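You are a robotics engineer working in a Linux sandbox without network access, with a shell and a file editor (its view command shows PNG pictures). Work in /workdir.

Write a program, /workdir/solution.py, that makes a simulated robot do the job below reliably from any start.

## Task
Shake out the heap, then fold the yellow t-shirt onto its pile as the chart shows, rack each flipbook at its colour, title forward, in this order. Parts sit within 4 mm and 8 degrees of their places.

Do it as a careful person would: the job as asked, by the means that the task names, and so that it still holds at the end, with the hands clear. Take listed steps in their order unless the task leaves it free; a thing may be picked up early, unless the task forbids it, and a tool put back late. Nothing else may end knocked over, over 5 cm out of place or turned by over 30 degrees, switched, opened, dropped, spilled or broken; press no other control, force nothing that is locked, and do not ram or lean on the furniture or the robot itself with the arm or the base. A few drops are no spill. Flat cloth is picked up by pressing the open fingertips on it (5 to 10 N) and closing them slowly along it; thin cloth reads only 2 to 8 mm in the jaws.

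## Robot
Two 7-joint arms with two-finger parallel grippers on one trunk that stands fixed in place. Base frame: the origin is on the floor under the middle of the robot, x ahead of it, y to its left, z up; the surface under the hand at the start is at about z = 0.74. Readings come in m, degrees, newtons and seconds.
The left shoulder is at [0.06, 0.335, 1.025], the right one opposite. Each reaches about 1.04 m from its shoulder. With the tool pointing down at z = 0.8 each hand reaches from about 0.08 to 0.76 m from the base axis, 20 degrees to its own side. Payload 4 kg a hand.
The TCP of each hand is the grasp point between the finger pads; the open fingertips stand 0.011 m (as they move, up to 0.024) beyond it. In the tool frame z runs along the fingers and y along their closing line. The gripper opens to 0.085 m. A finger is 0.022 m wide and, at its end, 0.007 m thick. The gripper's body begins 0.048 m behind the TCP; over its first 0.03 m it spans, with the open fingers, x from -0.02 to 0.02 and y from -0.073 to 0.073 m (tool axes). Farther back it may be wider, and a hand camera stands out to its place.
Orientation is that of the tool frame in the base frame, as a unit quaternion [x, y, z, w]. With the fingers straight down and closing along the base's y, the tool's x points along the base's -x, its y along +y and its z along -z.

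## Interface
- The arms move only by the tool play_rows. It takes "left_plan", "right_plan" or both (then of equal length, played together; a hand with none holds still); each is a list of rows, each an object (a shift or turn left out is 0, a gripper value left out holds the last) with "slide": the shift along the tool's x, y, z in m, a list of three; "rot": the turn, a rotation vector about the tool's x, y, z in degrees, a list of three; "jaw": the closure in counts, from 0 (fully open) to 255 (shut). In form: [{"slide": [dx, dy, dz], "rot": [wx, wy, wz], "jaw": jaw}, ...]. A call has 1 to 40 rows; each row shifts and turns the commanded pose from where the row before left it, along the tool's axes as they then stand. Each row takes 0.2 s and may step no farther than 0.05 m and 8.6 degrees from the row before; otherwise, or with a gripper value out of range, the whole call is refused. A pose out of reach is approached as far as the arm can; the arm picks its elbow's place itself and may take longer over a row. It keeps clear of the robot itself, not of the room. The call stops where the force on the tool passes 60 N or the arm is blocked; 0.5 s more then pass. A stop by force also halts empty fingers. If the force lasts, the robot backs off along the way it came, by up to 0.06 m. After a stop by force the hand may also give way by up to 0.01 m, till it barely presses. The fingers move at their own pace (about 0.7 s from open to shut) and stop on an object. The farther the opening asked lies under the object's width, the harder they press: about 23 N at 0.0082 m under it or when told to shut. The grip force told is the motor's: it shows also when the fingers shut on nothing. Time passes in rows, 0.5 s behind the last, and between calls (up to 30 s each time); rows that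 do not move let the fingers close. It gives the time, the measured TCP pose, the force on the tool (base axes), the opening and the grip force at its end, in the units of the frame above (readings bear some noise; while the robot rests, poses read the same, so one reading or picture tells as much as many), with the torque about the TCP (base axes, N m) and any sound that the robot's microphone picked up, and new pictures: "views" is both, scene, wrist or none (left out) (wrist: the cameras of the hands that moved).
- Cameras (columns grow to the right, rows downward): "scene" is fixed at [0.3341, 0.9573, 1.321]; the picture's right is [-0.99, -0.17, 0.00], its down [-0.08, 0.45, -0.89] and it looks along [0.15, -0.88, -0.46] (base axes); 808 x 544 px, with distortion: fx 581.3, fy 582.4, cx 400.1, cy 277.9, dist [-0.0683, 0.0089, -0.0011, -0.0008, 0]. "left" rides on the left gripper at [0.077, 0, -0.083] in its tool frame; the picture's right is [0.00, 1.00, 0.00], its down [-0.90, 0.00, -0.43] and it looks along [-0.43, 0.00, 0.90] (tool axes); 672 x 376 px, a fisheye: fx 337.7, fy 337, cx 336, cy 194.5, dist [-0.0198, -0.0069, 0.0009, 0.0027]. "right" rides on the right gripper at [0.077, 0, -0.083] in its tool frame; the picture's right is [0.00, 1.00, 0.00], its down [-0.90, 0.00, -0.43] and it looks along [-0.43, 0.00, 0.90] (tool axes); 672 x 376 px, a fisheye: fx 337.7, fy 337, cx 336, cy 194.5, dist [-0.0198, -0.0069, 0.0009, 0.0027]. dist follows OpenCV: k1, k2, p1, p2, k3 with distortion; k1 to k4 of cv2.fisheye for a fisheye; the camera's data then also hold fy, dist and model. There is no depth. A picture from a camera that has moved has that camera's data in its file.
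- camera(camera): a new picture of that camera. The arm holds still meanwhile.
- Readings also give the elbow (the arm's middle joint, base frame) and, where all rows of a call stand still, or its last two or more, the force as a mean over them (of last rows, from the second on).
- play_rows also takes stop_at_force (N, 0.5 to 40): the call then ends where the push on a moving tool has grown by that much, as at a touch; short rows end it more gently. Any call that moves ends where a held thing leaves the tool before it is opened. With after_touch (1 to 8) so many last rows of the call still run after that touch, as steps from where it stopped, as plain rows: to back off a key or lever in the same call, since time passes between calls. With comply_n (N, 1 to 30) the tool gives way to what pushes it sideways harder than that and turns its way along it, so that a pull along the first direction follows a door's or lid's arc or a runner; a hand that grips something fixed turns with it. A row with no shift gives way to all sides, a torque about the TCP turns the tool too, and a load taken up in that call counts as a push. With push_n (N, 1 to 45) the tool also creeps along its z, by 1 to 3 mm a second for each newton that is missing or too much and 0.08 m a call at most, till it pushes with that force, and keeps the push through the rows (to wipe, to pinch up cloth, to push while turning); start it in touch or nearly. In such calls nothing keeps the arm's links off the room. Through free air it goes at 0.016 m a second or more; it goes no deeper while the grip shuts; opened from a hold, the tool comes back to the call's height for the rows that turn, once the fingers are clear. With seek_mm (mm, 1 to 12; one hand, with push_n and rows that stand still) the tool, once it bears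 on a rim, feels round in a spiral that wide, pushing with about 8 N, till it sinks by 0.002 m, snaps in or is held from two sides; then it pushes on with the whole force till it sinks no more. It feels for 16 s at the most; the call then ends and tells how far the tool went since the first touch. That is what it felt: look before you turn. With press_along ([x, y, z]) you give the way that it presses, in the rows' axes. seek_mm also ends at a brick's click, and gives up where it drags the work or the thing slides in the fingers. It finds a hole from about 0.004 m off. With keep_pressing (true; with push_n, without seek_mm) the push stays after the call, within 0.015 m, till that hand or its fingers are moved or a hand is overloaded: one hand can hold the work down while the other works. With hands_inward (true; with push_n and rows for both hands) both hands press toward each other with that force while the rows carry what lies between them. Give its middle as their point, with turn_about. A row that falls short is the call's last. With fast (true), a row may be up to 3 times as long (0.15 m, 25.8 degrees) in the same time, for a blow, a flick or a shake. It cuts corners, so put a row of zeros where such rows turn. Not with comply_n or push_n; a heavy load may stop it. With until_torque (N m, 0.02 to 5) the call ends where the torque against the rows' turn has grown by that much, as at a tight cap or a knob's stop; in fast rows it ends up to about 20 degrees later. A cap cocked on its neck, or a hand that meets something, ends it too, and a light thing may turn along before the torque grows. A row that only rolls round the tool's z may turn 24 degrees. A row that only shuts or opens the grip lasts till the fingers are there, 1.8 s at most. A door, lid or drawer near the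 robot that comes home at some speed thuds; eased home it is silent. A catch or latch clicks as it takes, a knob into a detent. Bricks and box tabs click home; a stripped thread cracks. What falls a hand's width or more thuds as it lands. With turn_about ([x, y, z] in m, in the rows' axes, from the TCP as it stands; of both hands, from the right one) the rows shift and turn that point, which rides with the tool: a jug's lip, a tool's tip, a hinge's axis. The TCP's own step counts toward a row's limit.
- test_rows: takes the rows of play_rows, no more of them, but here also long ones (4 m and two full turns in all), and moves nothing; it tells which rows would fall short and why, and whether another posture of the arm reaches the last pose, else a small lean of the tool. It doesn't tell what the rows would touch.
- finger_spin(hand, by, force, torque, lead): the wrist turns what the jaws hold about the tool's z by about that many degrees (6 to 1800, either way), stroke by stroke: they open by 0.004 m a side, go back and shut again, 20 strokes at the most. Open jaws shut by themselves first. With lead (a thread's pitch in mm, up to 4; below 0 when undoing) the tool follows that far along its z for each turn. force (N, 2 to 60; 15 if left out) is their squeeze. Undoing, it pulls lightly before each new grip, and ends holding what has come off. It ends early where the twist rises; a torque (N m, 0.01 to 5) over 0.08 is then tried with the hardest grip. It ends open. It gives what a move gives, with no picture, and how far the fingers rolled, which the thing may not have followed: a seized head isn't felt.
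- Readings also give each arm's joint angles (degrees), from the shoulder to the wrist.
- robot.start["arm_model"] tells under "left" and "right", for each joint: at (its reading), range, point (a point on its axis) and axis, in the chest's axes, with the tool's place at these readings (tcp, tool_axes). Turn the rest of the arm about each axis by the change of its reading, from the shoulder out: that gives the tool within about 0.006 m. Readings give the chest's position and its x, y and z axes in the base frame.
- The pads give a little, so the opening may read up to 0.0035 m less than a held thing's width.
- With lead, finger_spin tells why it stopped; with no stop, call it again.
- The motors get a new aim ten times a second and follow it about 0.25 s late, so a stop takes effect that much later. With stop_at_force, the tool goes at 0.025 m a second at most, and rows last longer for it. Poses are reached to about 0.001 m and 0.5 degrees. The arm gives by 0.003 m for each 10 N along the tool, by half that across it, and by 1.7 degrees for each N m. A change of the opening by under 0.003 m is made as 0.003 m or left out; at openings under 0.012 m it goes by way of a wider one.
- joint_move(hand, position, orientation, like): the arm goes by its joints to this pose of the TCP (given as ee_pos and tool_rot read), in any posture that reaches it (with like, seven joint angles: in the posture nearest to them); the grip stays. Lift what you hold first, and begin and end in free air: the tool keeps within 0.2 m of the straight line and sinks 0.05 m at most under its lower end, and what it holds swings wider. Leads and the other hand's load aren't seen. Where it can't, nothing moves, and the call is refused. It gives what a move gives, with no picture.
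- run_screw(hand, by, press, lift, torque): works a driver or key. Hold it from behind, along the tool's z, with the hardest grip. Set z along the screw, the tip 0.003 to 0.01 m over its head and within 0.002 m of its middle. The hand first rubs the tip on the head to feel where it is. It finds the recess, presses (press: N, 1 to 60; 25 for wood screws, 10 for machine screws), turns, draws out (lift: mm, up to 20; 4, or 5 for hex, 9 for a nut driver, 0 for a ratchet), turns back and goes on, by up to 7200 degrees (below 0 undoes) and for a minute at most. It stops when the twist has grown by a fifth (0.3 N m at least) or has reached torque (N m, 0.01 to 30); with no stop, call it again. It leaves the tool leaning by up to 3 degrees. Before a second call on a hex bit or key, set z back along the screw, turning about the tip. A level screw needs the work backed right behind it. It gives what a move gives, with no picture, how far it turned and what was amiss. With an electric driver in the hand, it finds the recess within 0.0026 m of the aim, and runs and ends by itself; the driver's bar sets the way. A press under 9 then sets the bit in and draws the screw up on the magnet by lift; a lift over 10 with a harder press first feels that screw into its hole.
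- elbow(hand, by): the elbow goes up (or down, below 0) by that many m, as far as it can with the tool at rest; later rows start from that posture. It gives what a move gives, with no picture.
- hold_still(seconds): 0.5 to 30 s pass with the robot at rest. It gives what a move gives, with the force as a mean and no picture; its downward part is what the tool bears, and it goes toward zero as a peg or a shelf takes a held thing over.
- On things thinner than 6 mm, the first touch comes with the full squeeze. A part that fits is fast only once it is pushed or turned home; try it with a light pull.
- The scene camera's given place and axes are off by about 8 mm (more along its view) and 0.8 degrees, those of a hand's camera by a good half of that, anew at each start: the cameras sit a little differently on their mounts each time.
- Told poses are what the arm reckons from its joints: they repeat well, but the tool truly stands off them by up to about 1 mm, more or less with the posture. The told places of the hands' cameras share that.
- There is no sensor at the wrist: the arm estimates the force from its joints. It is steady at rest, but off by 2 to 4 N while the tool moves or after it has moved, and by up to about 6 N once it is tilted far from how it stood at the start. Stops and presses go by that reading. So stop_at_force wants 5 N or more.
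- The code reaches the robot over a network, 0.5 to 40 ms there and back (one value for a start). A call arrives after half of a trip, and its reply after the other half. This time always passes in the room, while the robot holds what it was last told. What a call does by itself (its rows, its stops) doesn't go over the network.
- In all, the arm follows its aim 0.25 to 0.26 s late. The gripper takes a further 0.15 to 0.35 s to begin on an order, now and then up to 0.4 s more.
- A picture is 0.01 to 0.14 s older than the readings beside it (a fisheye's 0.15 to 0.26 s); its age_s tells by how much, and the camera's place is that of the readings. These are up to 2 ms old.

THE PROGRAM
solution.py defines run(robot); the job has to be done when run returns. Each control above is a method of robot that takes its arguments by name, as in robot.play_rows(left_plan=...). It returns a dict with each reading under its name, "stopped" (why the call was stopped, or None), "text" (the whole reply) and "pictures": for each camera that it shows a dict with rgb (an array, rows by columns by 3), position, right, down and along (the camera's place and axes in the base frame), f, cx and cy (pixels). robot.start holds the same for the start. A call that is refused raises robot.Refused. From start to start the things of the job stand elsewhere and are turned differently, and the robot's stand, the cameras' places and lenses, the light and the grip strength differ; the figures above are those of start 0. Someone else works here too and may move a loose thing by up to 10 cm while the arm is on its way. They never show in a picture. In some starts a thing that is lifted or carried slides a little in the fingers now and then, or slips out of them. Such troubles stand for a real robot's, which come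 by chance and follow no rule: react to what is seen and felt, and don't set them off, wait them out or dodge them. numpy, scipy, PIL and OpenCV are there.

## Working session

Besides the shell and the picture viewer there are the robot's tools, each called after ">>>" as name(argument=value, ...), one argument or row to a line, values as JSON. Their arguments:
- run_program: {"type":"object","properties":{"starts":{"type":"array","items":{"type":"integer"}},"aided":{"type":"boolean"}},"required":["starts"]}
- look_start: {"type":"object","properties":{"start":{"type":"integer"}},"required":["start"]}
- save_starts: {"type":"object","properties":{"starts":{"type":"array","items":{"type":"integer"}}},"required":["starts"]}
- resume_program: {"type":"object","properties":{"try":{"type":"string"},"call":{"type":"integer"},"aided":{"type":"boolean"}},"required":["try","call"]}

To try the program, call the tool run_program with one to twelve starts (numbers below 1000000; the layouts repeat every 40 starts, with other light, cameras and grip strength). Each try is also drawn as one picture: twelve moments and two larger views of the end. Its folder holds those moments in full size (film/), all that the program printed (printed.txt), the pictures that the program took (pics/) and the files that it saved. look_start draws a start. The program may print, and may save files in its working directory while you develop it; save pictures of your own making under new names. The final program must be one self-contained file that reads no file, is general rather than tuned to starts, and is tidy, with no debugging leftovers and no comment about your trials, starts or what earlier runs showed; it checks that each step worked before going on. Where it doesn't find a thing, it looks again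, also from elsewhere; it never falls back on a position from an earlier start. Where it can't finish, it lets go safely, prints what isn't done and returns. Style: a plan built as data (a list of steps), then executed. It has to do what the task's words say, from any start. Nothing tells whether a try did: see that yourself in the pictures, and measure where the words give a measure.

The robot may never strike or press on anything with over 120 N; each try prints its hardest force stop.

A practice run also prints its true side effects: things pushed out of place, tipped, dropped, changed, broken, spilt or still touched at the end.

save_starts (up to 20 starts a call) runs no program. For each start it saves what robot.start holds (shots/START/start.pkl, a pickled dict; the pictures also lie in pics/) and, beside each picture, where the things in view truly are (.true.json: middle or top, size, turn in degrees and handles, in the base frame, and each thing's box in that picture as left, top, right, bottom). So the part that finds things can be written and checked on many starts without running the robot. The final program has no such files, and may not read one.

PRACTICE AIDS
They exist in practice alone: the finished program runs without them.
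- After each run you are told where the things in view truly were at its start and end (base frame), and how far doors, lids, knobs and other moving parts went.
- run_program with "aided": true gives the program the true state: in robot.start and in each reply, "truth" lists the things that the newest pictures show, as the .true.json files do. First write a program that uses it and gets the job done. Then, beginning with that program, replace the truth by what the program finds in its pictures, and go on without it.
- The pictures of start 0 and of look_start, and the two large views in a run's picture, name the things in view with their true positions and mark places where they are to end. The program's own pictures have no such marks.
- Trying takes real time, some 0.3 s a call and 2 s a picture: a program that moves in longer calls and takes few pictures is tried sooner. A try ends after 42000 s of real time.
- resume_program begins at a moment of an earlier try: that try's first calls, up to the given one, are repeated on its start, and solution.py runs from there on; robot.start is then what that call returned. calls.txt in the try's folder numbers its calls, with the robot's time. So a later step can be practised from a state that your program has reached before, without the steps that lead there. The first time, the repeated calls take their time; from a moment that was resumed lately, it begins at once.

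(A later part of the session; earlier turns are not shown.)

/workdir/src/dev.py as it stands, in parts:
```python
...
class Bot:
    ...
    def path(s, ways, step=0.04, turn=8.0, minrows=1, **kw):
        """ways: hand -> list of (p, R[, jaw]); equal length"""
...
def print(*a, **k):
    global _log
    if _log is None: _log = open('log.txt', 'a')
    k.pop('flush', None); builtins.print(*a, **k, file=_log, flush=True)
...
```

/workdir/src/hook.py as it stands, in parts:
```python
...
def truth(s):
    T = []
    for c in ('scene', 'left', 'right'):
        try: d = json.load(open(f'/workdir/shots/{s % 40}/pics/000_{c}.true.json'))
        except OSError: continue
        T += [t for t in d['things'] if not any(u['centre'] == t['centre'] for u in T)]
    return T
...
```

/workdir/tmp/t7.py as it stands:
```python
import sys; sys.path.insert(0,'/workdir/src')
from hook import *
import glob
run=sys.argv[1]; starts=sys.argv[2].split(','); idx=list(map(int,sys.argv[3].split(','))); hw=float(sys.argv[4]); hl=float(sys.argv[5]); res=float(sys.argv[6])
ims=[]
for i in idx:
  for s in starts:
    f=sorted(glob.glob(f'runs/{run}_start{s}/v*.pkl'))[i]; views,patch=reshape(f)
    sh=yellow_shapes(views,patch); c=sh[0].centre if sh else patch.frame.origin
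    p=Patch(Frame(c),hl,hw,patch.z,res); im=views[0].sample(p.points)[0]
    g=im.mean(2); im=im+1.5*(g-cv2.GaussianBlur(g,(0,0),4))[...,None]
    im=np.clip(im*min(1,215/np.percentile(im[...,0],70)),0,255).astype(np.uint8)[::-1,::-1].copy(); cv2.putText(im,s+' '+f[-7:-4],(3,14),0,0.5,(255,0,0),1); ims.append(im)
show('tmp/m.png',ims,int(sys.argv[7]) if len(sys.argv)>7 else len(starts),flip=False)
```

View /workdir/tmp/m1.png

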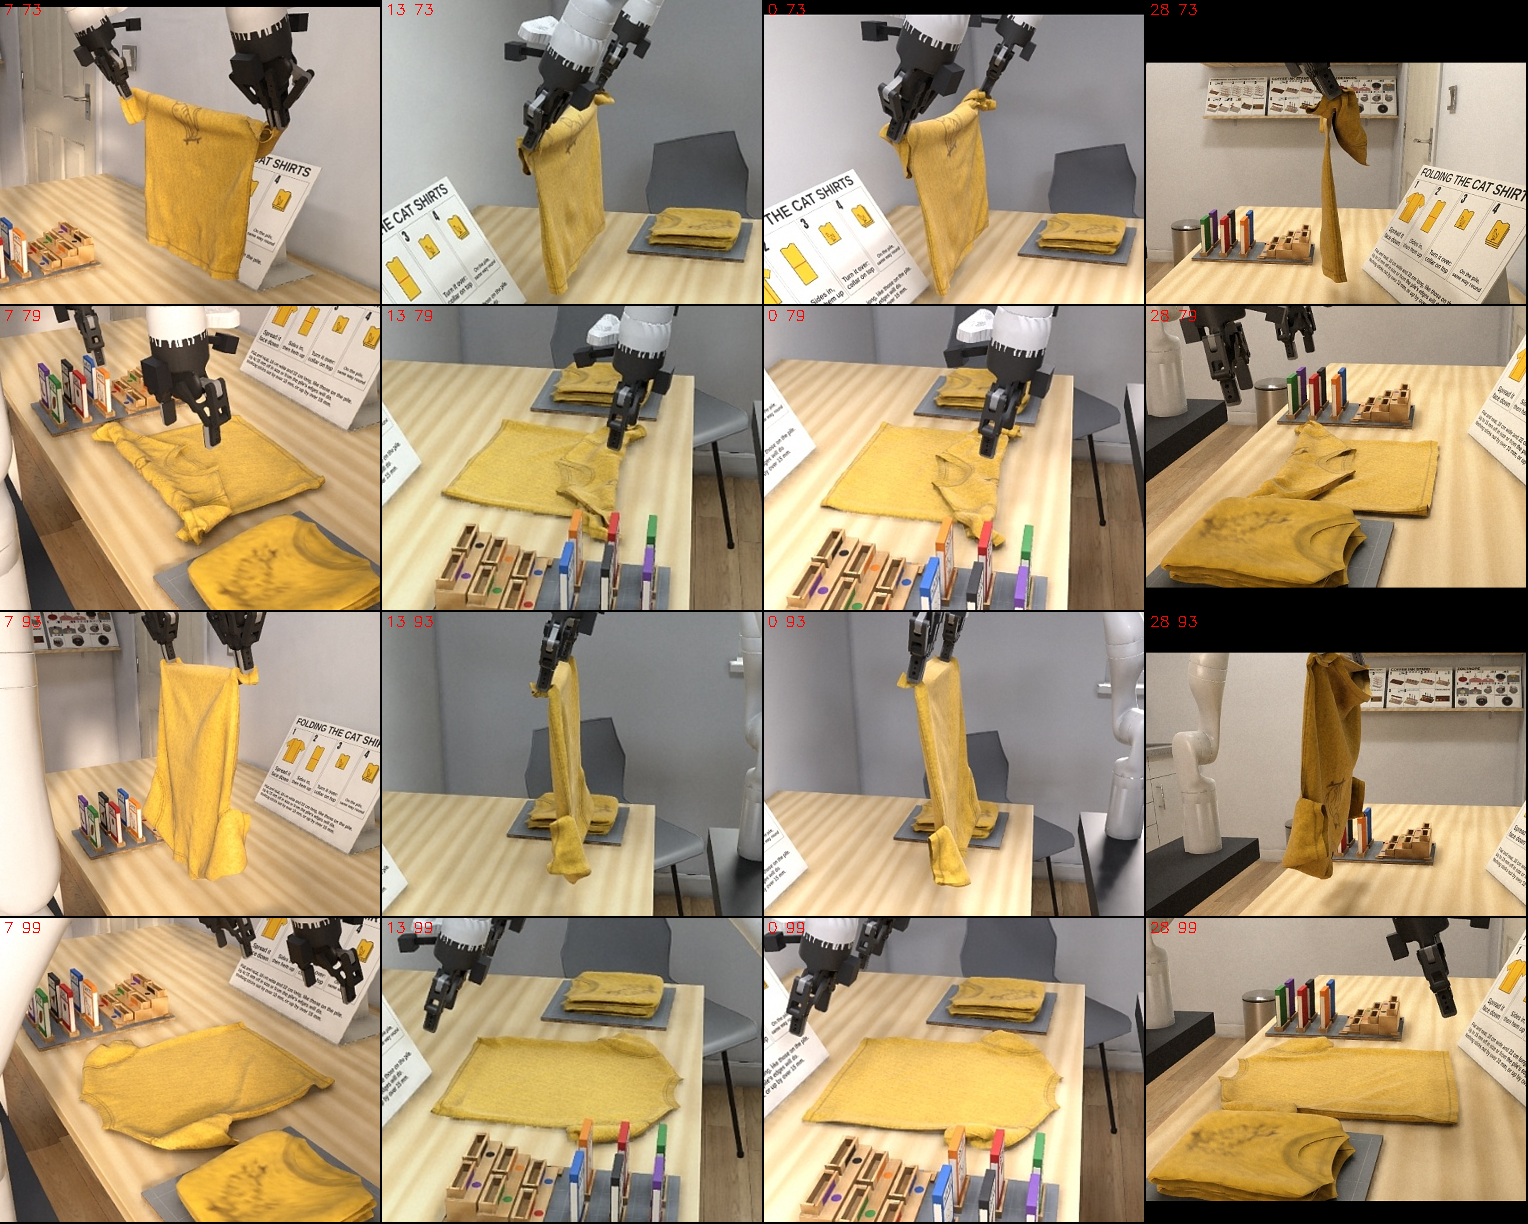

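View /workdir/tmp/m2.png

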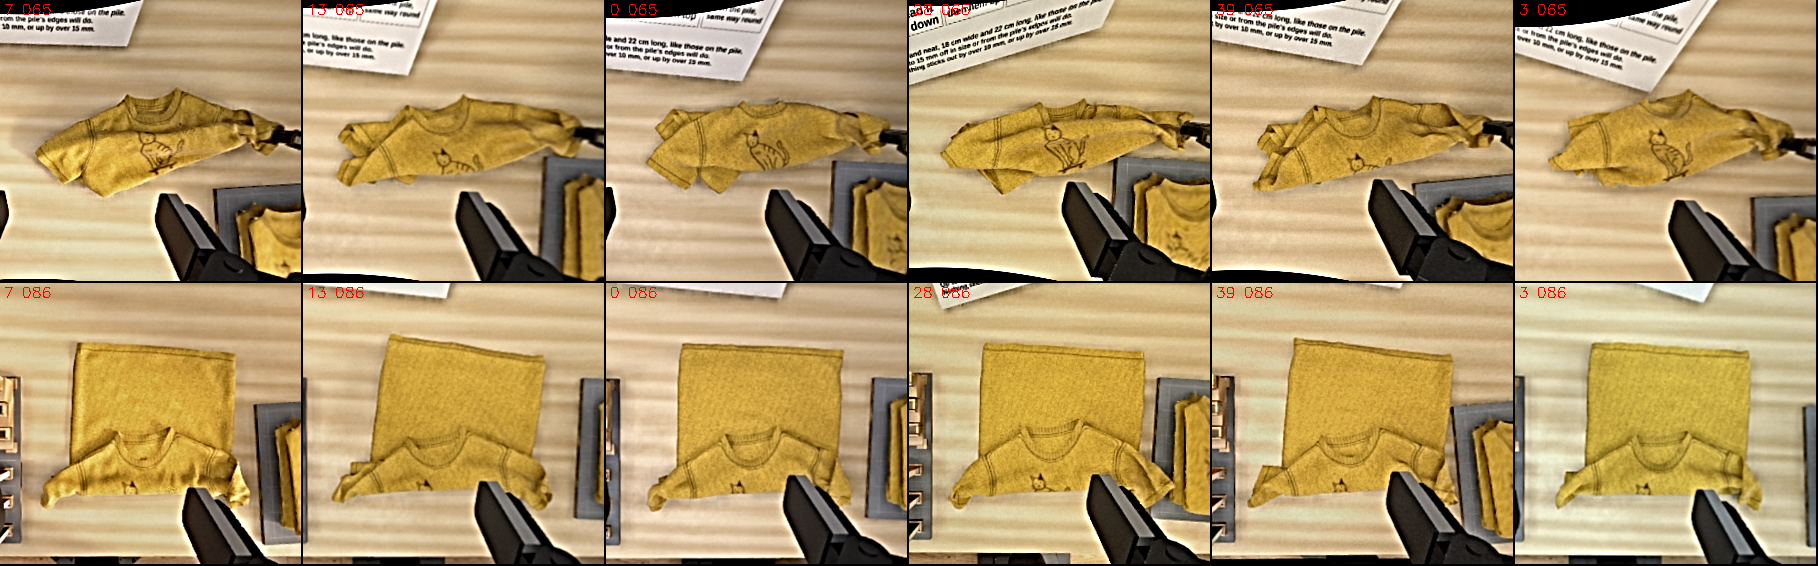

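```bash
cd /workdir; python3 tmp/t8.py 024 7,13,0,28 "fold_over_carry:0,fold_over_release:0,fold_over_release:1,fold_hem_release:0" 0.22 380; cp tmp/m.png tmp/m1.png; python3 tmp/t7.py 024 7,13,0,28,39,3 6,8,10 0.26 0.25 0.0017 6; cp tmp/m.png tmp/m2.png
```

```text
(no output)
```

View /workdir/tmp/m1.png

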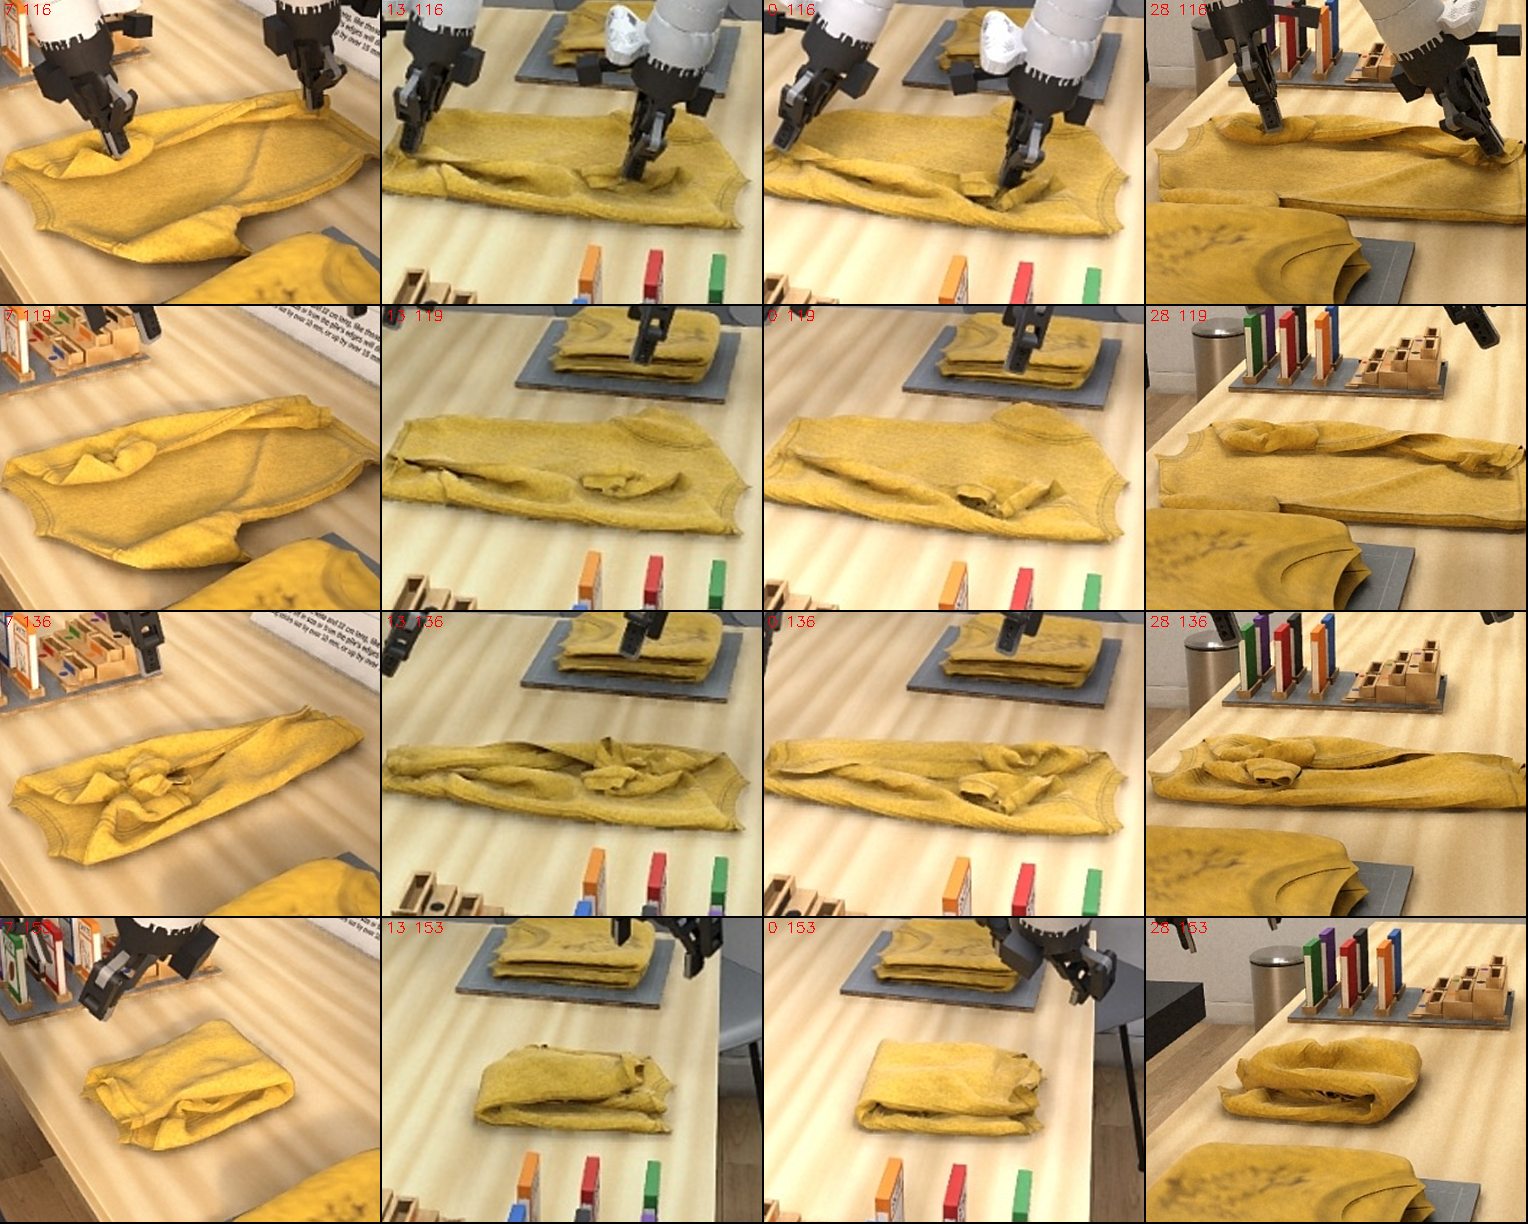

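View /workdir/tmp/m2.png

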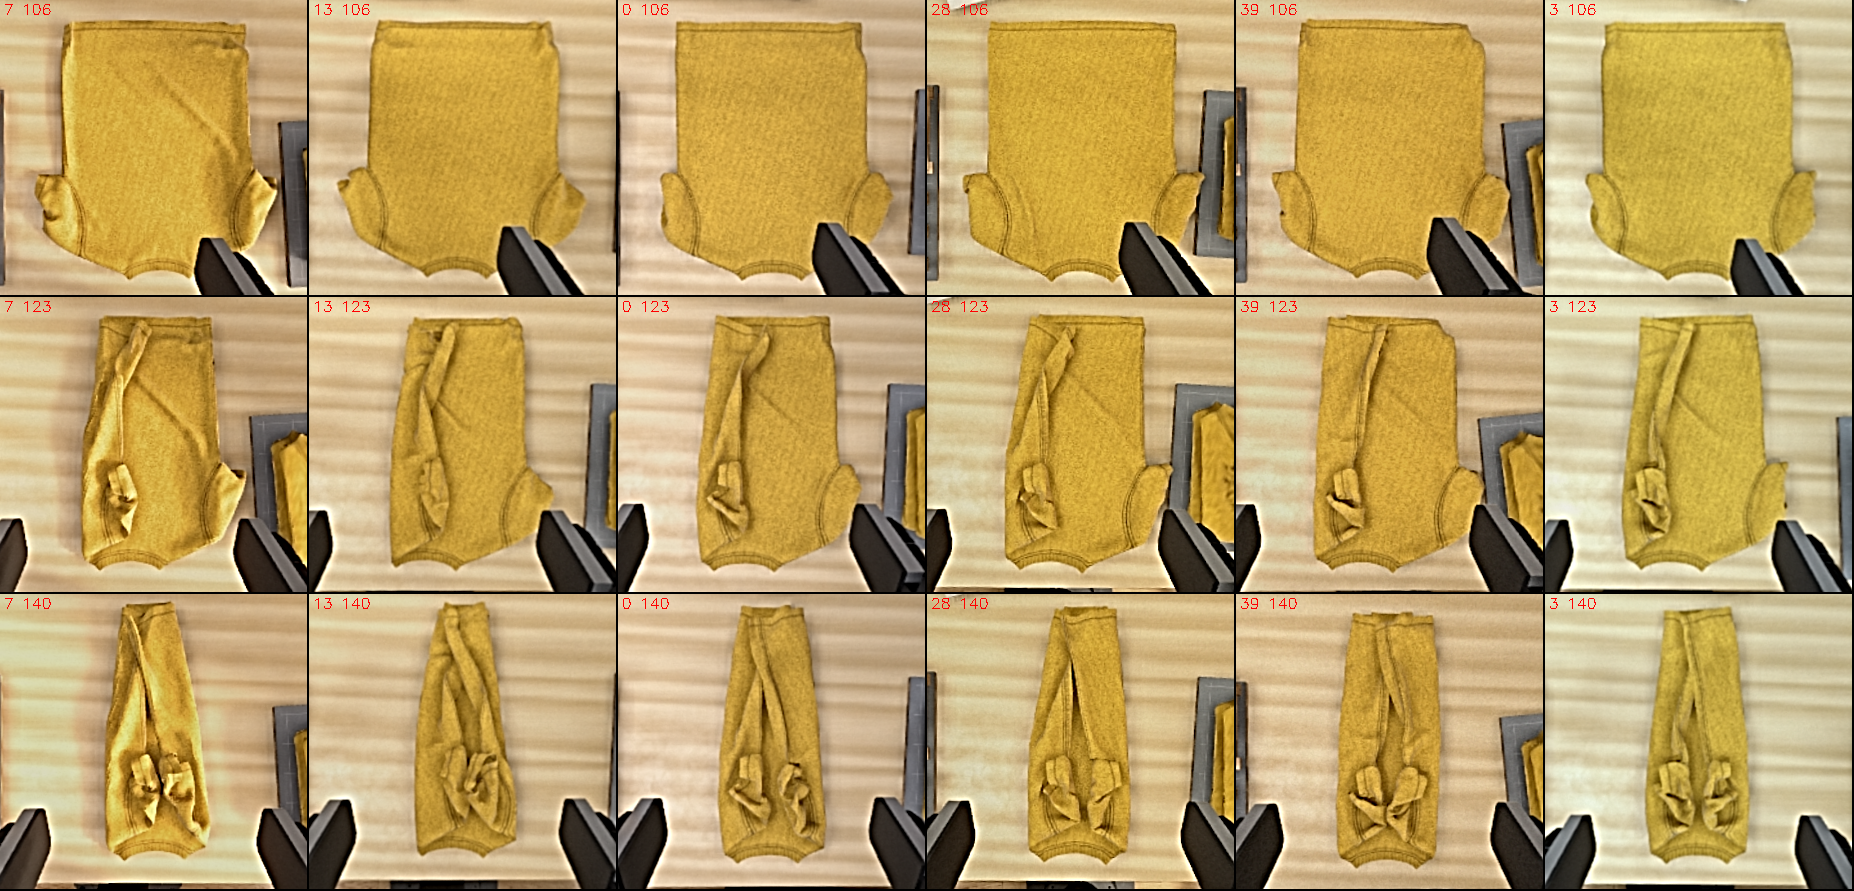

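```bash
cd /workdir; for s in 7 13 39 3 28 24; do echo == $s; grep -n -A400 "STEP turn the shirt" runs/024_start$s/log.txt | grep -E "TRUTH|PAT|STEP" | sed -E "s/'own_corners.*//" | cut -c1-200 | awk '!seen[substr($0,index($0,"-")+1)]++' | head -24; done
```

```text
== 7
327:STEP turn the shirt over onto its pile 153
334-       TRUTH {'centre': [0.423, -0.095, 0.756], 'corners': [[0.313, -0.026, 0.742], [0.326, -0.184, 0.747], [0.509, -0.171, 0.749], [0.512, -0.012, 0.763]], 'top_z': 0.786, 
347-       TRUTH {'centre': [0.433, -0.094, 0.753], 'corners': [[0.322, -0.025, 0.743], [0.335, -0.184, 0.747], [0.513, -0.171, 0.742], [0.513, -0.013, 0.753]], 'top_z': 0.782, 
352-       TRUTH {'centre': [0.541, -0.422, 0.941], 'corners': [[0.475, -0.377, 0.867], [0.549, -0.515, 0.849], [0.565, -0.499, 1.017], [0.55, -0.339, 1.024]], 'top_z': 1.046, 
363-       TRUTH {'centre': [0.403, -0.431, 0.807], 'corners': [[0.309, -0.362, 0.809], [0.327, -0.517, 0.811], [0.519, -0.514, 0.797], [0.507, -0.345, 0.791]], 'top_z': 0.834, 
372-STEP pat 172
387-       TRUTH {'centre': [0.403, -0.431, 0.807], 'corners': [[0.308, -0.369, 0.806], [0.323, -0.516, 0.81], [0.518, -0.515, 0.797], [0.508, -0.345, 0.791]], 'top_z': 0.833, 
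392-       TRUTH {'centre': [0.475, -0.536, 0.845], 'corners': [[0.396, -0.444, 0.823], [0.421, -0.624, 0.977], [0.551, -0.617, 0.853], [0.511, -0.381, 0.806]], 'top_z': 1.01, 
397-       TRUTH {'centre': [0.48, -0.485, 0.803], 'corners': [[0.361, -0.484, 0.801], [0.514, -0.6, 0.742], [0.572, -0.499, 0.756], [0.48, -0.365, 0.794]], 'top_z': 0.853, 
407-PAT [-0.4 -1.2  0.3]
412-PAT [-0.3 -2.6  0.3]
417-PAT [ 0.1 -1.5  1.1]
422-PAT [-0.4 -0.9 -0.5]
431-       TRUTH {'centre': [0.48, -0.485, 0.803], 'corners': [[0.361, -0.484, 0.801], [0.514, -0.6, 0.742], [0.572, -0.499, 0.756], [0.48, -0.365, 0.794]], 'top_z': 0.852, 
446-       TRUTH {'centre': [0.537, -0.527, 0.782], 'corners': [[0.444, -0.524, 0.796], [0.525, -0.613, 0.756], [0.627, -0.454, 0.756], [0.524, -0.401, 0.795]], 'top_z': 0.839, 
== 13
322:STEP turn the shirt over onto its pile 153
329-       TRUTH {'centre': [0.474, -0.068, 0.759], 'corners': [[0.348, -0.005, 0.742], [0.381, -0.165, 0.749], [0.536, -0.138, 0.755], [0.569, 0.008, 0.753]], 'top_z': 0.799, 
342-       TRUTH {'centre': [0.484, -0.065, 0.756], 'corners': [[0.356, -0.005, 0.742], [0.391, -0.166, 0.749], [0.549, -0.139, 0.746], [0.564, 0.008, 0.75]], 'top_z': 0.798, 
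347-       TRUTH {'centre': [0.633, -0.458, 0.955], 'corners': [[0.62, -0.565, 0.883], [0.629, -0.568, 0.88], [0.658, -0.385, 1.001], [0.603, -0.39, 0.938]], 'top_z': 1.059, 
358-       TRUTH {'centre': [0.476, -0.45, 0.807], 'corners': [[0.382, -0.505, 0.813], [0.586, -0.542, 0.791], [0.609, -0.395, 0.795], [0.388, -0.371, 0.814]], 'top_z': 0.839, 
367-STEP pat 172
382-       TRUTH {'centre': [0.476, -0.45, 0.807], 'corners': [[0.382, -0.505, 0.813], [0.586, -0.543, 0.791], [0.609, -0.395, 0.795], [0.39, -0.37, 0.816]], 'top_z': 0.839, 
387-       TRUTH {'centre': [0.5, -0.462, 0.811], 'corners': [[0.441, -0.54, 0.815], [0.602, -0.549, 0.795], [0.581, -0.371, 0.798], [0.432, -0.378, 0.821]], 'top_z': 0.865, 
392-       TRUTH {'centre': [0.49, -0.461, 0.809], 'corners': [[0.384, -0.405, 0.822], [0.421, -0.548, 0.801], [0.611, -0.544, 0.792], [0.576, -0.365, 0.801]], 'top_z': 0.844, 
402-PAT [-0.3  1.5  0.5]
407-PAT [-0.4  0.5  0.6]
412-PAT [0.  0.1 1.2]
417-PAT [0.5 0.5 1.4]
426-       TRUTH {'centre': [0.49, -0.461, 0.806], 'corners': [[0.38, -0.405, 0.806], [0.419, -0.549, 0.797], [0.611, -0.544, 0.792], [0.577, -0.365, 0.801]], 'top_z': 0.839, 
441-       TRUTH {'centre': [0.532, -0.481, 0.804], 'corners': [[0.429, -0.401, 0.815], [0.473, -0.568, 0.79], [0.644, -0.533, 0.778], [0.629, -0.402, 0.797]], 'top_z': 0.85, 
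446-       TRUTH {'centre': [0.525, -0.48, 0.802], 'corners': [[0.423, -0.394, 0.797], [0.453, -0.561, 0.787], [0.624, -0.551, 0.765], [0.634, -0.407, 0.799]], 'top_z': 0.843, 
== 39
322:STEP turn the shirt over onto its pile 153
329-       TRUTH {'centre': [0.377, 0.073, 0.759], 'corners': [[0.257, 0.01, 0.745], [0.451, -0.02, 0.756], [0.469, 0.147, 0.765], [0.262, 0.15, 0.743]], 'top_z': 0.81, 
342-       TRUTH {'centre': [0.388, 0.072, 0.756], 'corners': [[0.267, 0.009, 0.746], [0.458, -0.018, 0.749], [0.469, 0.151, 0.741], [0.273, 0.15, 0.743]], 'top_z': 0.805, 
347-       TRUTH {'centre': [0.496, -0.235, 0.963], 'corners': [[0.437, -0.182, 0.902], [0.482, -0.309, 0.989], [0.523, -0.315, 1.016], [0.5, -0.153, 1.023]], 'top_z': 1.069, 
358-       TRUTH {'centre': [0.338, -0.254, 0.808], 'corners': [[0.239, -0.191, 0.812], [0.258, -0.349, 0.795], [0.474, -0.305, 0.806], [0.445, -0.152, 0.796]], 'top_z': 0.835, 
367-STEP pat 172
387-       TRUTH {'centre': [0.327, -0.282, 0.808], 'corners': [[0.211, -0.292, 0.809], [0.327, -0.391, 0.795], [0.46, -0.257, 0.797], [0.351, -0.157, 0.792]], 'top_z': 0.844, 
402-PAT [ 1.2 -0.5  2. ]
407-PAT [-0.4 -0.4  0.3]
412-PAT [ 0.5 -0.4  1.2]
417-PAT [ 1.5 -0.3  1.3]
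426-       TRUTH {'centre': [0.326, -0.282, 0.805], 'corners': [[0.207, -0.294, 0.803], [0.324, -0.392, 0.789], [0.462, -0.26, 0.792], [0.358, -0.156, 0.799]], 'top_z': 0.835, 
441-       TRUTH {'centre': [0.304, -0.298, 0.799], 'corners': [[0.209, -0.35, 0.773], [0.35, -0.389, 0.759], [0.409, -0.215, 0.792], [0.269, -0.175, 0.797]], 'top_z': 0.842, 
452-STEP rack the book of pocket 1 218
485-STEP rack the book of pocket 2 234
515-STEP rack the book of pocket 3 249
545-STEP rack the book of pocket 4 264
575-STEP rack the book of pocket 5 279
605-STEP rack the book of pocket 6 294
635-STEP check the rack 309
641-STEP take the hands clear 312
== 3
322:STEP turn the shirt over onto its pile 153
329-       TRUTH {'centre': [0.477, -0.064, 0.759], 'corners': [[0.363, 0.011, 0.747], [0.368, -0.147, 0.745], [0.548, -0.146, 0.756], [0.571, 0.009, 0.765]], 'top_z': 0.807, 
342-       TRUTH {'centre': [0.486, -0.062, 0.756], 'corners': [[0.372, 0.009, 0.749], [0.377, -0.148, 0.744], [0.55, -0.143, 0.752], [0.571, 0.019, 0.741]], 'top_z': 0.801, 
347-       TRUTH {'centre': [0.592, -0.462, 0.954], 'corners': [[0.507, -0.427, 0.907], [0.586, -0.565, 0.856], [0.615, -0.527, 0.93], [0.597, -0.381, 1.025]], 'top_z': 1.067, 
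358-       TRUTH {'centre': [0.442, -0.469, 0.808], 'corners': [[0.349, -0.547, 0.806], [0.544, -0.568, 0.795], [0.559, -0.399, 0.795], [0.342, -0.398, 0.811]], 'top_z': 0.834, 
367-STEP pat 172
387-       TRUTH {'centre': [0.487, -0.597, 0.017], 'corners': [[0.374, -0.641, 0.017], [0.503, -0.735, 0.001], [0.629, -0.552, 0.002], [0.528, -0.484, 0.017]], 'top_z': 0.063, 
402-PAT [1.5 0.3 0.9]
407-PAT [ 2.1 -1.3  2.2]
412-PAT [ 1.6 -0.5  1.6]
417-PAT [ 0.4 -0.3  1.9]
== 28
322:STEP turn the shirt over onto its pile 153
329-       TRUTH {'centre': [0.514, 0.018, 0.759], 'corners': [[0.413, 0.106, 0.747], [0.41, -0.057, 0.757], [0.589, -0.06, 0.763], [0.608, 0.093, 0.754]], 'top_z': 0.806, 
342-       TRUTH {'centre': [0.525, 0.018, 0.755], 'corners': [[0.423, 0.106, 0.747], [0.42, -0.057, 0.76], [0.595, -0.06, 0.741], [0.603, 0.096, 0.741]], 'top_z': 0.801, 
347-       TRUTH {'centre': [0.684, -0.303, 0.95], 'corners': [[0.643, -0.227, 0.887], [0.677, -0.383, 0.922], [0.697, -0.38, 0.868], [0.7, -0.226, 0.988]], 'top_z': 1.057, 
358-       TRUTH {'centre': [0.532, -0.299, 0.809], 'corners': [[0.44, -0.366, 0.805], [0.636, -0.393, 0.79], [0.652, -0.232, 0.792], [0.458, -0.217, 0.813]], 'top_z': 0.835, 
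367-STEP pat 172
387-       TRUTH {'centre': [0.526, -0.323, 0.809], 'corners': [[0.425, -0.343, 0.825], [0.513, -0.427, 0.803], [0.644, -0.312, 0.75], [0.546, -0.2, 0.799]], 'top_z': 0.86, 
392-       TRUTH {'centre': [0.511, -0.323, 0.807], 'corners': [[0.39, -0.317, 0.817], [0.487, -0.431, 0.803], [0.648, -0.336, 0.781], [0.545, -0.199, 0.797]], 'top_z': 0.838, 
402-PAT [0.3 0.8 1.7]
407-PAT [0.4 1.6 0.1]
412-PAT [1.3 1.8 1.2]
417-PAT [0.6 0.9 1.7]
426-       TRUTH {'centre': [0.512, -0.322, 0.806], 'corners': [[0.391, -0.317, 0.818], [0.488, -0.431, 0.802], [0.649, -0.329, 0.784], [0.544, -0.197, 0.793]], 'top_z': 0.832, 
441-       TRUTH {'centre': [0.555, -0.352, 0.797], 'corners': [[0.448, -0.355, 0.824], [0.555, -0.438, 0.746], [0.683, -0.342, 0.75], [0.514, -0.233, 0.792]], 'top_z': 0.849, 
446-       TRUTH {'centre': [0.509, -0.363, 0.794], 'corners': [[0.386, -0.362, 0.809], [0.488, -0.451, 0.75], [0.65, -0.407, 0.768], [0.512, -0.238, 0.794]], 'top_z': 0.84, 
== 24
328:STEP turn the shirt over onto its pile 157
335-       TRUTH {'centre': [0.405, 0.284, 0.758], 'corners': [[0.274, 0.216, 0.751], [0.469, 0.192, 0.752], [0.511, 0.357, 0.758], [0.268, 0.348, 0.744]], 'top_z': 0.801, 
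348-       TRUTH {'centre': [0.416, 0.285, 0.755], 'corners': [[0.28, 0.221, 0.751], [0.469, 0.195, 0.749], [0.519, 0.356, 0.741], [0.278, 0.354, 0.744]], 'top_z': 0.8, 
353-       TRUTH {'centre': [0.496, -0.085, 0.967], 'corners': [[0.45, -0.016, 0.954], [0.482, -0.191, 0.857], [0.495, -0.187, 0.863], [0.507, 0.01, 1.044]], 'top_z': 1.074, 
364-       TRUTH {'centre': [0.332, -0.086, 0.806], 'corners': [[0.243, -0.153, 0.811], [0.443, -0.192, 0.779], [0.471, -0.031, 0.797], [0.233, -0.004, 0.806]], 'top_z': 0.83, 
373-STEP pat 176
394-       TRUTH {'centre': [0.335, -0.169, 0.821], 'corners': [[0.222, -0.166, 0.834], [0.421, -0.272, 0.874], [0.45, -0.13, 0.789], [0.293, -0.048, 0.798]], 'top_z': 0.89, 
399-       TRUTH {'centre': [0.285, -0.185, 0.799], 'corners': [[0.167, -0.191, 0.774], [0.302, -0.298, 0.776], [0.408, -0.175, 0.779], [0.281, -0.05, 0.797]], 'top_z': 0.845, 
409-PAT [-1.6  1.5  0.7]
414-PAT [-0.9  1.7  0.9]
419-PAT [-0.9  1.4  1.5]
424-PAT [-0.6  2.4  1.1]
433-       TRUTH {'centre': [0.285, -0.185, 0.798], 'corners': [[0.167, -0.191, 0.773], [0.302, -0.298, 0.775], [0.409, -0.175, 0.778], [0.282, -0.049, 0.796]], 'top_z': 0.835, 
453-       TRUTH {'centre': [0.269, -0.197, 0.794], 'corners': [[0.162, -0.2, 0.758], [0.285, -0.302, 0.752], [0.403, -0.221, 0.759], [0.241, -0.082, 0.803]], 'top_z': 0.846, 
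```

```bash
cd /workdir; python3 tmp/t8.py 024 37,2 "hang_and_lay_carry:0,hang_and_lay_release:0,regrip_cuffs_pinch:0,hang_and_lay_carry:2,hang_and_lay_release:1" 0.36 380 4; cp tmp/m.png tmp/m1.png; python3 tmp/t7.py 024 37,2 4,5,6,7,8,9 0.33 0.28 0.0022 6; cp tmp/m.png tmp/m2.png
```

```text
(no output)
```

View /workdir/tmp/m1.png

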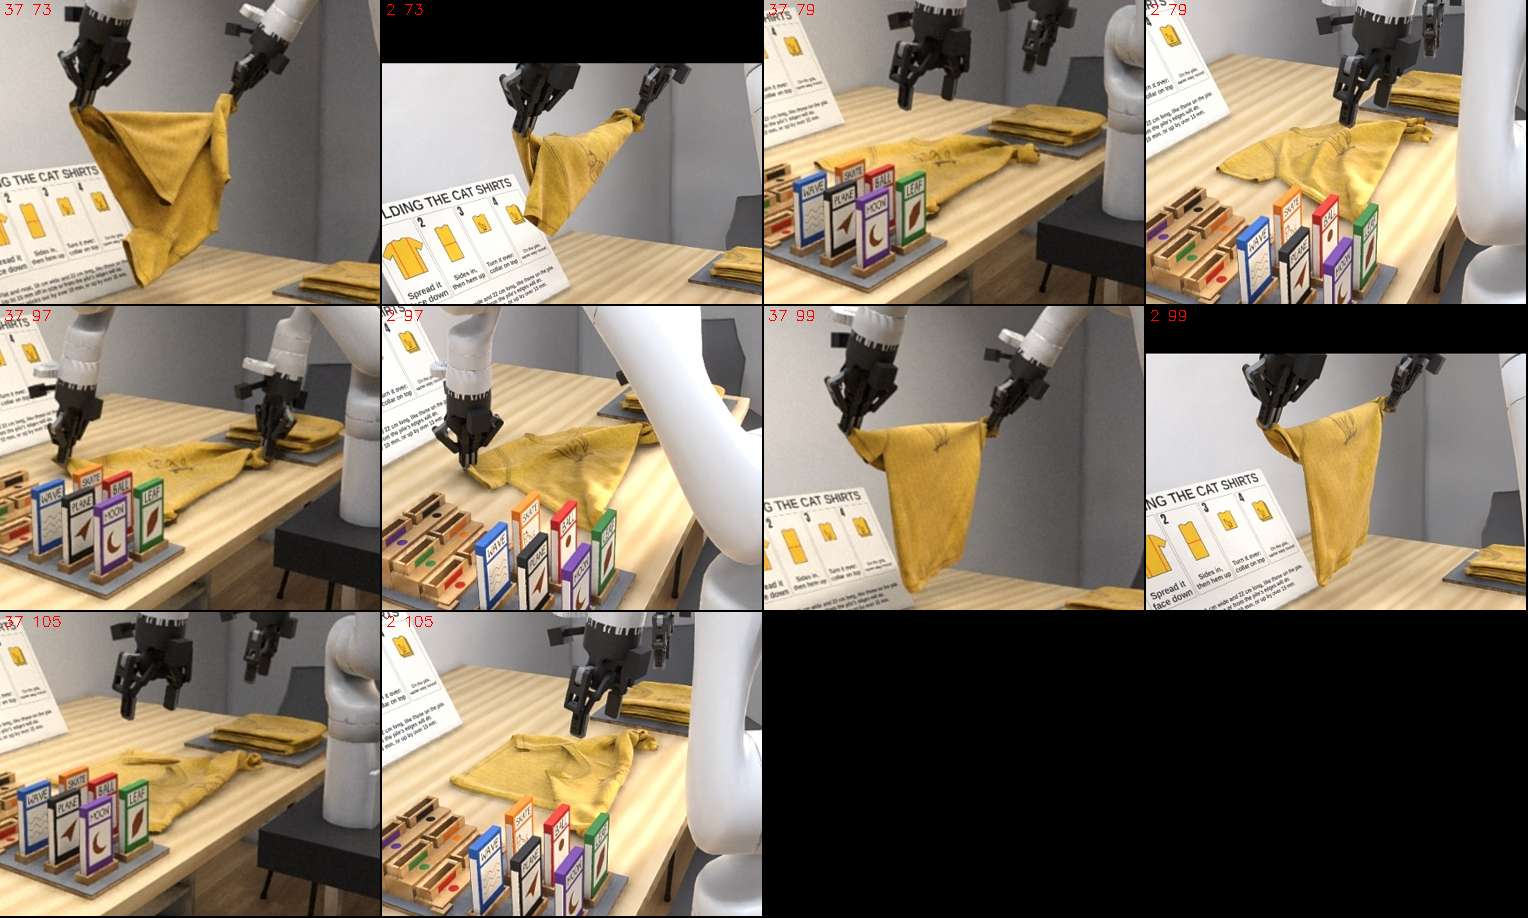

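View /workdir/tmp/m2.png

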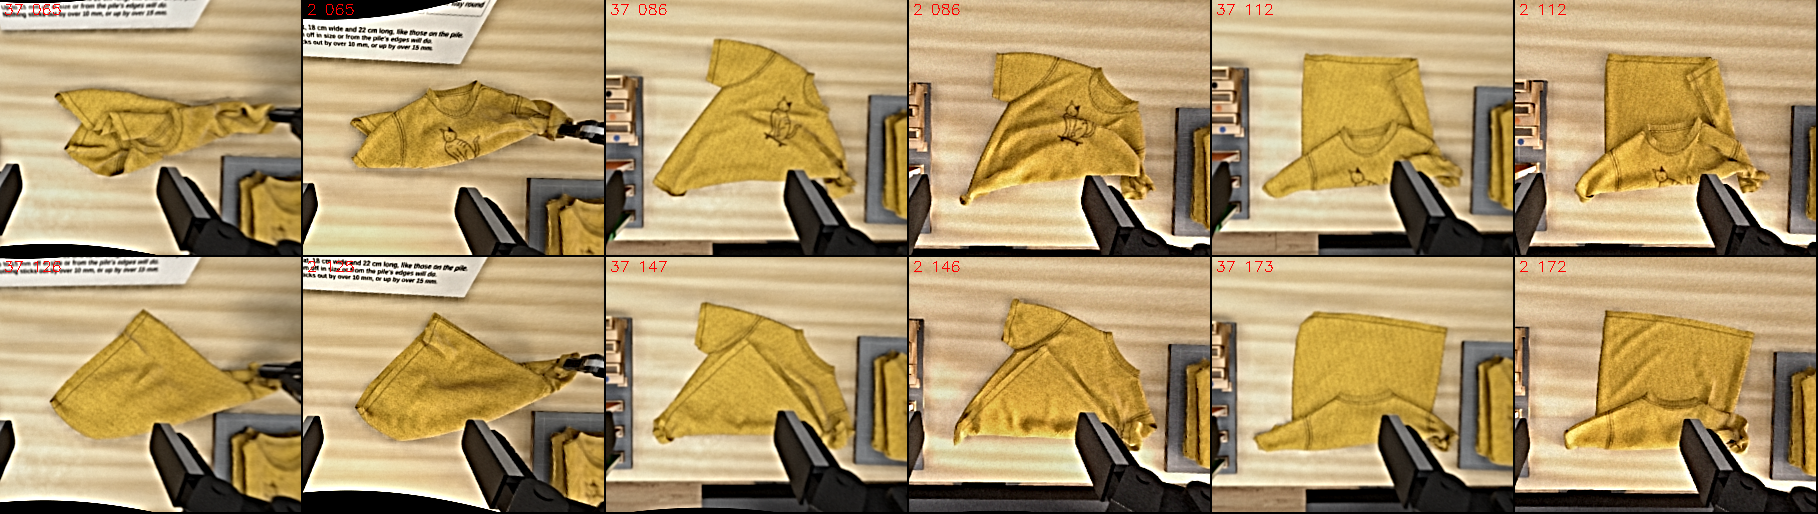

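```bash
cd /workdir; cat tmp/t6.py; cat src/dry.py; cat > tmp/t13.py <<'E'
import sys; sys.path.insert(0,'/workdir/src')
from hook import *
R=[]
for s in range(40):
    T=truth(s)
    if s==0:
        for t in T: print({k:v for k,v in t.items() if k!='box'})
E
python3 tmp/t13.py | cut -c1-330
```

```text
import sys; sys.path.insert(0,'/workdir/src')
from dry import *
class Refused(Exception): pass
class Fake:
    Refused = Refused
    def __init__(s):
        s.P={h:(vec(0.45,0.3*SIDE[h],1.05),facing(0)) for h in HANDS}; s.t=0; s.start=s.out(); s.warn=[]; s.gap={}
    def out(s):
        o={'time':s.t}
        for h in HANDS:
            o[h+'_ee_pos']=s.P[h][0].tolist(); o[h+'_tool_rot']=Rotation.from_matrix(s.P[h][1]).as_quat().tolist(); o[h+'_opening']=0.003; o[h+'_ft_force']=[0,0,0]
        return o
    def check(s,h):
        q=elbow_up(h,*s.P[h]); st=stretch(h,*s.P[h])
        if not 0.25<st<0.73 or abs(q[5])>115 or abs(q[6])>172 or abs(q[0])>100:
            f=sys._getframe(1); n=[]
            while f:
                if f.f_code.co_filename.endswith('main.py'): n.append(f.f_code.co_name)
                f=f.f_back
            w=(h,'<'.join(n[2:5]))
            if w not in [x[0] for x in s.warn]: s.warn.append((w,round(st,3),np.round(q).astype(int).tolist()))
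    def clear(s):
        pts={}
        for h in HANDS:
            p,a=s.P[h]; w=p-WRIST_TO_TCP*a[:,2]; q=elbow_up(h,p,a); e=SHOULDER[h]+UPPER_ARM*(turn('z',-SIDE[h]*q[0])@turn('y',q[1]))[:,2]
            t=np.linspace(0,1,12)[:,None]; g=p-0.085*a[:,2]
            P=[np.c_[SHOULDER[h]+t*(e-SHOULDER[h]),[0.047]*12],np.c_[e+t*(w-e),[0.045]*12],np.c_[w+t*(g-w),[0.042]*12],np.c_[p+a@CAMERA_PLACE-0.01*a[:,2]+(2*t-1)*0.05*a[:,1],[0.018]*12]]
            pts[h]=np.vstack(P)
        A,B=pts['left'],pts['right']; d=(np.linalg.norm(A[:,None,:3]-B[None,:,:3],axis=2)-A[:,None,3]-B[None,:,3]).min()
        f=sys._getframe(1); n=[]
        while f:
            if f.f_code.co_filename.endswith('main.py'): n.append(f.f_code.co_name)
            f=f.f_back
        s.gap[n[-1]]=min(s.gap.get(n[-1],9),round(float(d),3))
    def play_rows(s,**k):
        for i in range(max(len(k.get(h+'_plan',[])) for h in HANDS)):
          s.clear()
          for h in HANDS:
            for r in k.get(h+'_plan',[])[i:i+1]:
                p,a=s.P[h]; sl=np.array(r.get('slide',[0,0,0])); ro=np.array(r.get('rot',[0,0,0]))
                m=3 if k.get('fast') else 1
                assert np.linalg.norm(sl)<=0.05*m and np.linalg.norm(ro)<=8.6*m
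                s.P[h]=(p+a@sl,a@Rotation.from_rotvec(np.radians(ro)).as_matrix()); s.check(h)
        s.t+=0.5+0.2*max(len(k.get(h+'_plan',[])) for h in HANDS); return s.out()
    def joint_move(s,hand,position,orientation,like):
        s.P[hand]=(np.array(position),Rotation.from_quat(orientation).as_matrix()); s.check(hand); s.t+=2.5; return s.out()
    def hold_still(s,seconds): s.t+=seconds; return s.out()
main.Rig.look=lambda self,h: load('shots/0/pics/000_left.png')
G=[]
main.print=lambda *a: G.append([g and (round(g[0]),g[1]) for g in a[1]]) if a[0]=='side grips' else None
main.TWO_HANDED_HEM=False
piles={20:(0.62,-0.51),31:(0.585,-0.5),19:(0.55,-0.52)}
for s in map(int,sys.argv[1:]) if sys.argv[1:] else range(40):
    T={t['name']:t for t in truth(s)}; k=vec(*T['sales rack board']['centre'])
    G.clear(); R=Fake(); job=Job(R); job.rack=Frame(k+vec(0.076,0,0))
    job.pile=Frame(vec(*T['shirt pile board']['centre']),T['shirt pile board']['yaw']+90) if 'shirt pile board' in T else Frame(vec(*piles.get(s,k[:2]+vec(0,-0.72))))
    job.last_seen=vec(*T['yellow t-shirt']['centre']); job.work=work_frame(job); fake(job,ORDER)
    try:
        for st in PLAN[2:7]: name=st.name; st.action(job)
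        print(s,'ok',list(R.gap.values()),G,[w[0] for w in R.warn if 'fold_hem' not in w[0][1]])
    except Trouble as e: print(s,name,e,list(R.gap.values()),G)
"""dry run: synthetic shapes"""
from hook import *
def poly(frame, pts):
    return [frame.point(a, l) for a, l in pts]
def mirror(h): return h + [(a, -l) for a, l in h[::-1]]
def states(job):
    w = job.work
    heap = Frame(job.last_seen, 45)
    S = {}
    S['heap'] = poly(heap, [(0.085*np.cos(t), 0.11*np.sin(t)) for t in np.linspace(0, 2*np.pi, 30)])
    S['strip'] = poly(w, [(0.37,-0.27),(0.45,-0.1),(0.36,0.14),(0.34,0.14),(0.28,-0.1),(0.35,-0.27)])
    S['D'] = poly(w, [(0.08,0.21),(0.28,0.07),(0.3,0.1),(0.4,0.09),(0.35,-0.13),(0.28,-0.22),(0.08,-0.22),(0.1,0)])
    S['S'] = poly(w, mirror([(0.09,0.2),(0.12,0.2),(0.16,0.155),(0.385,0.155)]))
    f = w.moved(0.01, 0, 2)
    half = [(0,.053),(.048,.142),(.13,.2),(.17,.21),(.18,.155),(.425,.153)]
    S['flat'] = poly(f, mirror(half))
    def one(h): return [(0,.053),(.02,.09),(.3,.092),(.425,h)]
    def two(a, b): return poly(f, a + [(x, -y) for x, y in b[::-1]])
    S['l1'], S['l2'] = two(one(0.11), half), two(one(0.064), half)
    S['r1'], S['r2'] = two(one(0.064), one(0.11)), two(one(0.064), one(0.064))
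    S['packet'] = poly(f, mirror([(0,.053),(.02,.09),(.226,.092)]))
    S['stacked'] = poly(job.pile, mirror([(-.112,.09),(.112,.09)]))
    return S
def fake(job, order):
    S = states(job); now = [0]
    def shapes(views, patch):
        l = patch.frame.local(np.array(S[order[now[0]]]))
        cells = np.stack([(l[:,1]-patch.left[0])/patch.pitch, (l[:,0]-patch.ahead[0])/patch.pitch], 1)
        m = np.zeros(patch.points.shape[:2], np.uint8); cv2.fillPoly(m, [np.round(cells).astype(np.int32)], 1)
        return [Shape(patch, m > 0, views)] if m.any() else []
    main.yellow_shapes = shapes; main.has_cloth = lambda job, hand: True; main.shows_print = lambda *a: False
    if not hasattr(main, 'real_pinch'): main.real_pinch = main.pinch
    def pinch(job, grips, *a, **k):
        main.real_pinch(job, grips, *a, **k); now[0] += 1 + (len(grips) == 2 and order[now[0] + 1] in ('l1', 'r1'))
    main.pinch = pinch
ORDER = 'heap strip D S flat l1 l2 r1 r2 packet stacked'.split()
{'name': 'yellow t-shirt', 'centre': [0.77, -0.256, 0.774], 'corners': [[0.666, -0.247, 0.742], [0.86, -0.347, 0.745], [0.879, -0.26, 0.753], [0.764, -0.146, 0.749]], 'top_z': 0.86, 'own_corners': [[0.838, -0.246, 0.742], [0.783, -0.253, 0.741], [0.729, -0.167, 0.741], [0.841, -0.328, 0.745]], 'lies_open': 0.21, 'neck': [0.679, 
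{'name': 'pocket flipbook', 'centre': [0.415, 0.363, 0.801], 'size': [0.056, 0.012, 0.104], 'yaw': -90.0, 'tilt': 0, 'foot_top_z': [0.749, 0.853]}
{'name': 'pocket flipbook', 'centre': [0.47, 0.447, 0.801], 'size': [0.056, 0.012, 0.104], 'yaw': -90.0, 'tilt': 0, 'foot_top_z': [0.749, 0.853]}
{'name': 'pocket flipbook', 'centre': [0.36, 0.363, 0.801], 'size': [0.056, 0.012, 0.104], 'yaw': -90.0, 'tilt': 0, 'foot_top_z': [0.749, 0.853]}
{'name': 'pocket flipbook', 'centre': [0.47, 0.363, 0.801], 'size': [0.056, 0.012, 0.104], 'yaw': -90.0, 'tilt': 0, 'foot_top_z': [0.749, 0.853]}
{'name': 'pocket flipbook', 'centre': [0.36, 0.447, 0.801], 'size': [0.056, 0.012, 0.104], 'yaw': -90.0, 'tilt': 0, 'foot_top_z': [0.749, 0.853]}
{'name': 'pocket flipbook', 'centre': [0.415, 0.447, 0.801], 'size': [0.056, 0.012, 0.104], 'yaw': -90.0, 'tilt': 0, 'foot_top_z': [0.749, 0.853]}
{'name': 'sales rack board', 'centre': [0.495, 0.405, 0.75], 'size': [0.18, 0.33, 0.021], 'yaw': -90.0, 'tilt': 0, 'foot_top_z': [0.74, 0.761]}
{'name': 'sales rack', 'centre': [0.583, 0.405, 0.781], 'size': [0.152, 0.132, 0.064], 'yaw': -90.0, 'tilt': 0, 'foot_top_z': [0.749, 0.813]}
{'name': 'folded yellow t-shirt', 'centre': [0.511, -0.302, 0.78], 'size': [0.189, 0.229, 0.021], 'yaw': -92.0, 'tilt': 0, 'foot_top_z': [0.77, 0.791]}
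{'name': 'folded yellow t-shirt', 'centre': [0.521, -0.301, 0.759], 'size': [0.189, 0.229, 0.021], 'yaw': -94.0, 'tilt': 0, 'foot_top_z': [0.747, 0.771]}
{'name': 'shirt pile board', 'centre': [0.516, -0.298, 0.744], 'size': [0.23, 0.28, 0.009], 'yaw': -93.0, 'tilt': 0, 'foot_top_z': [0.74, 0.749]}
```

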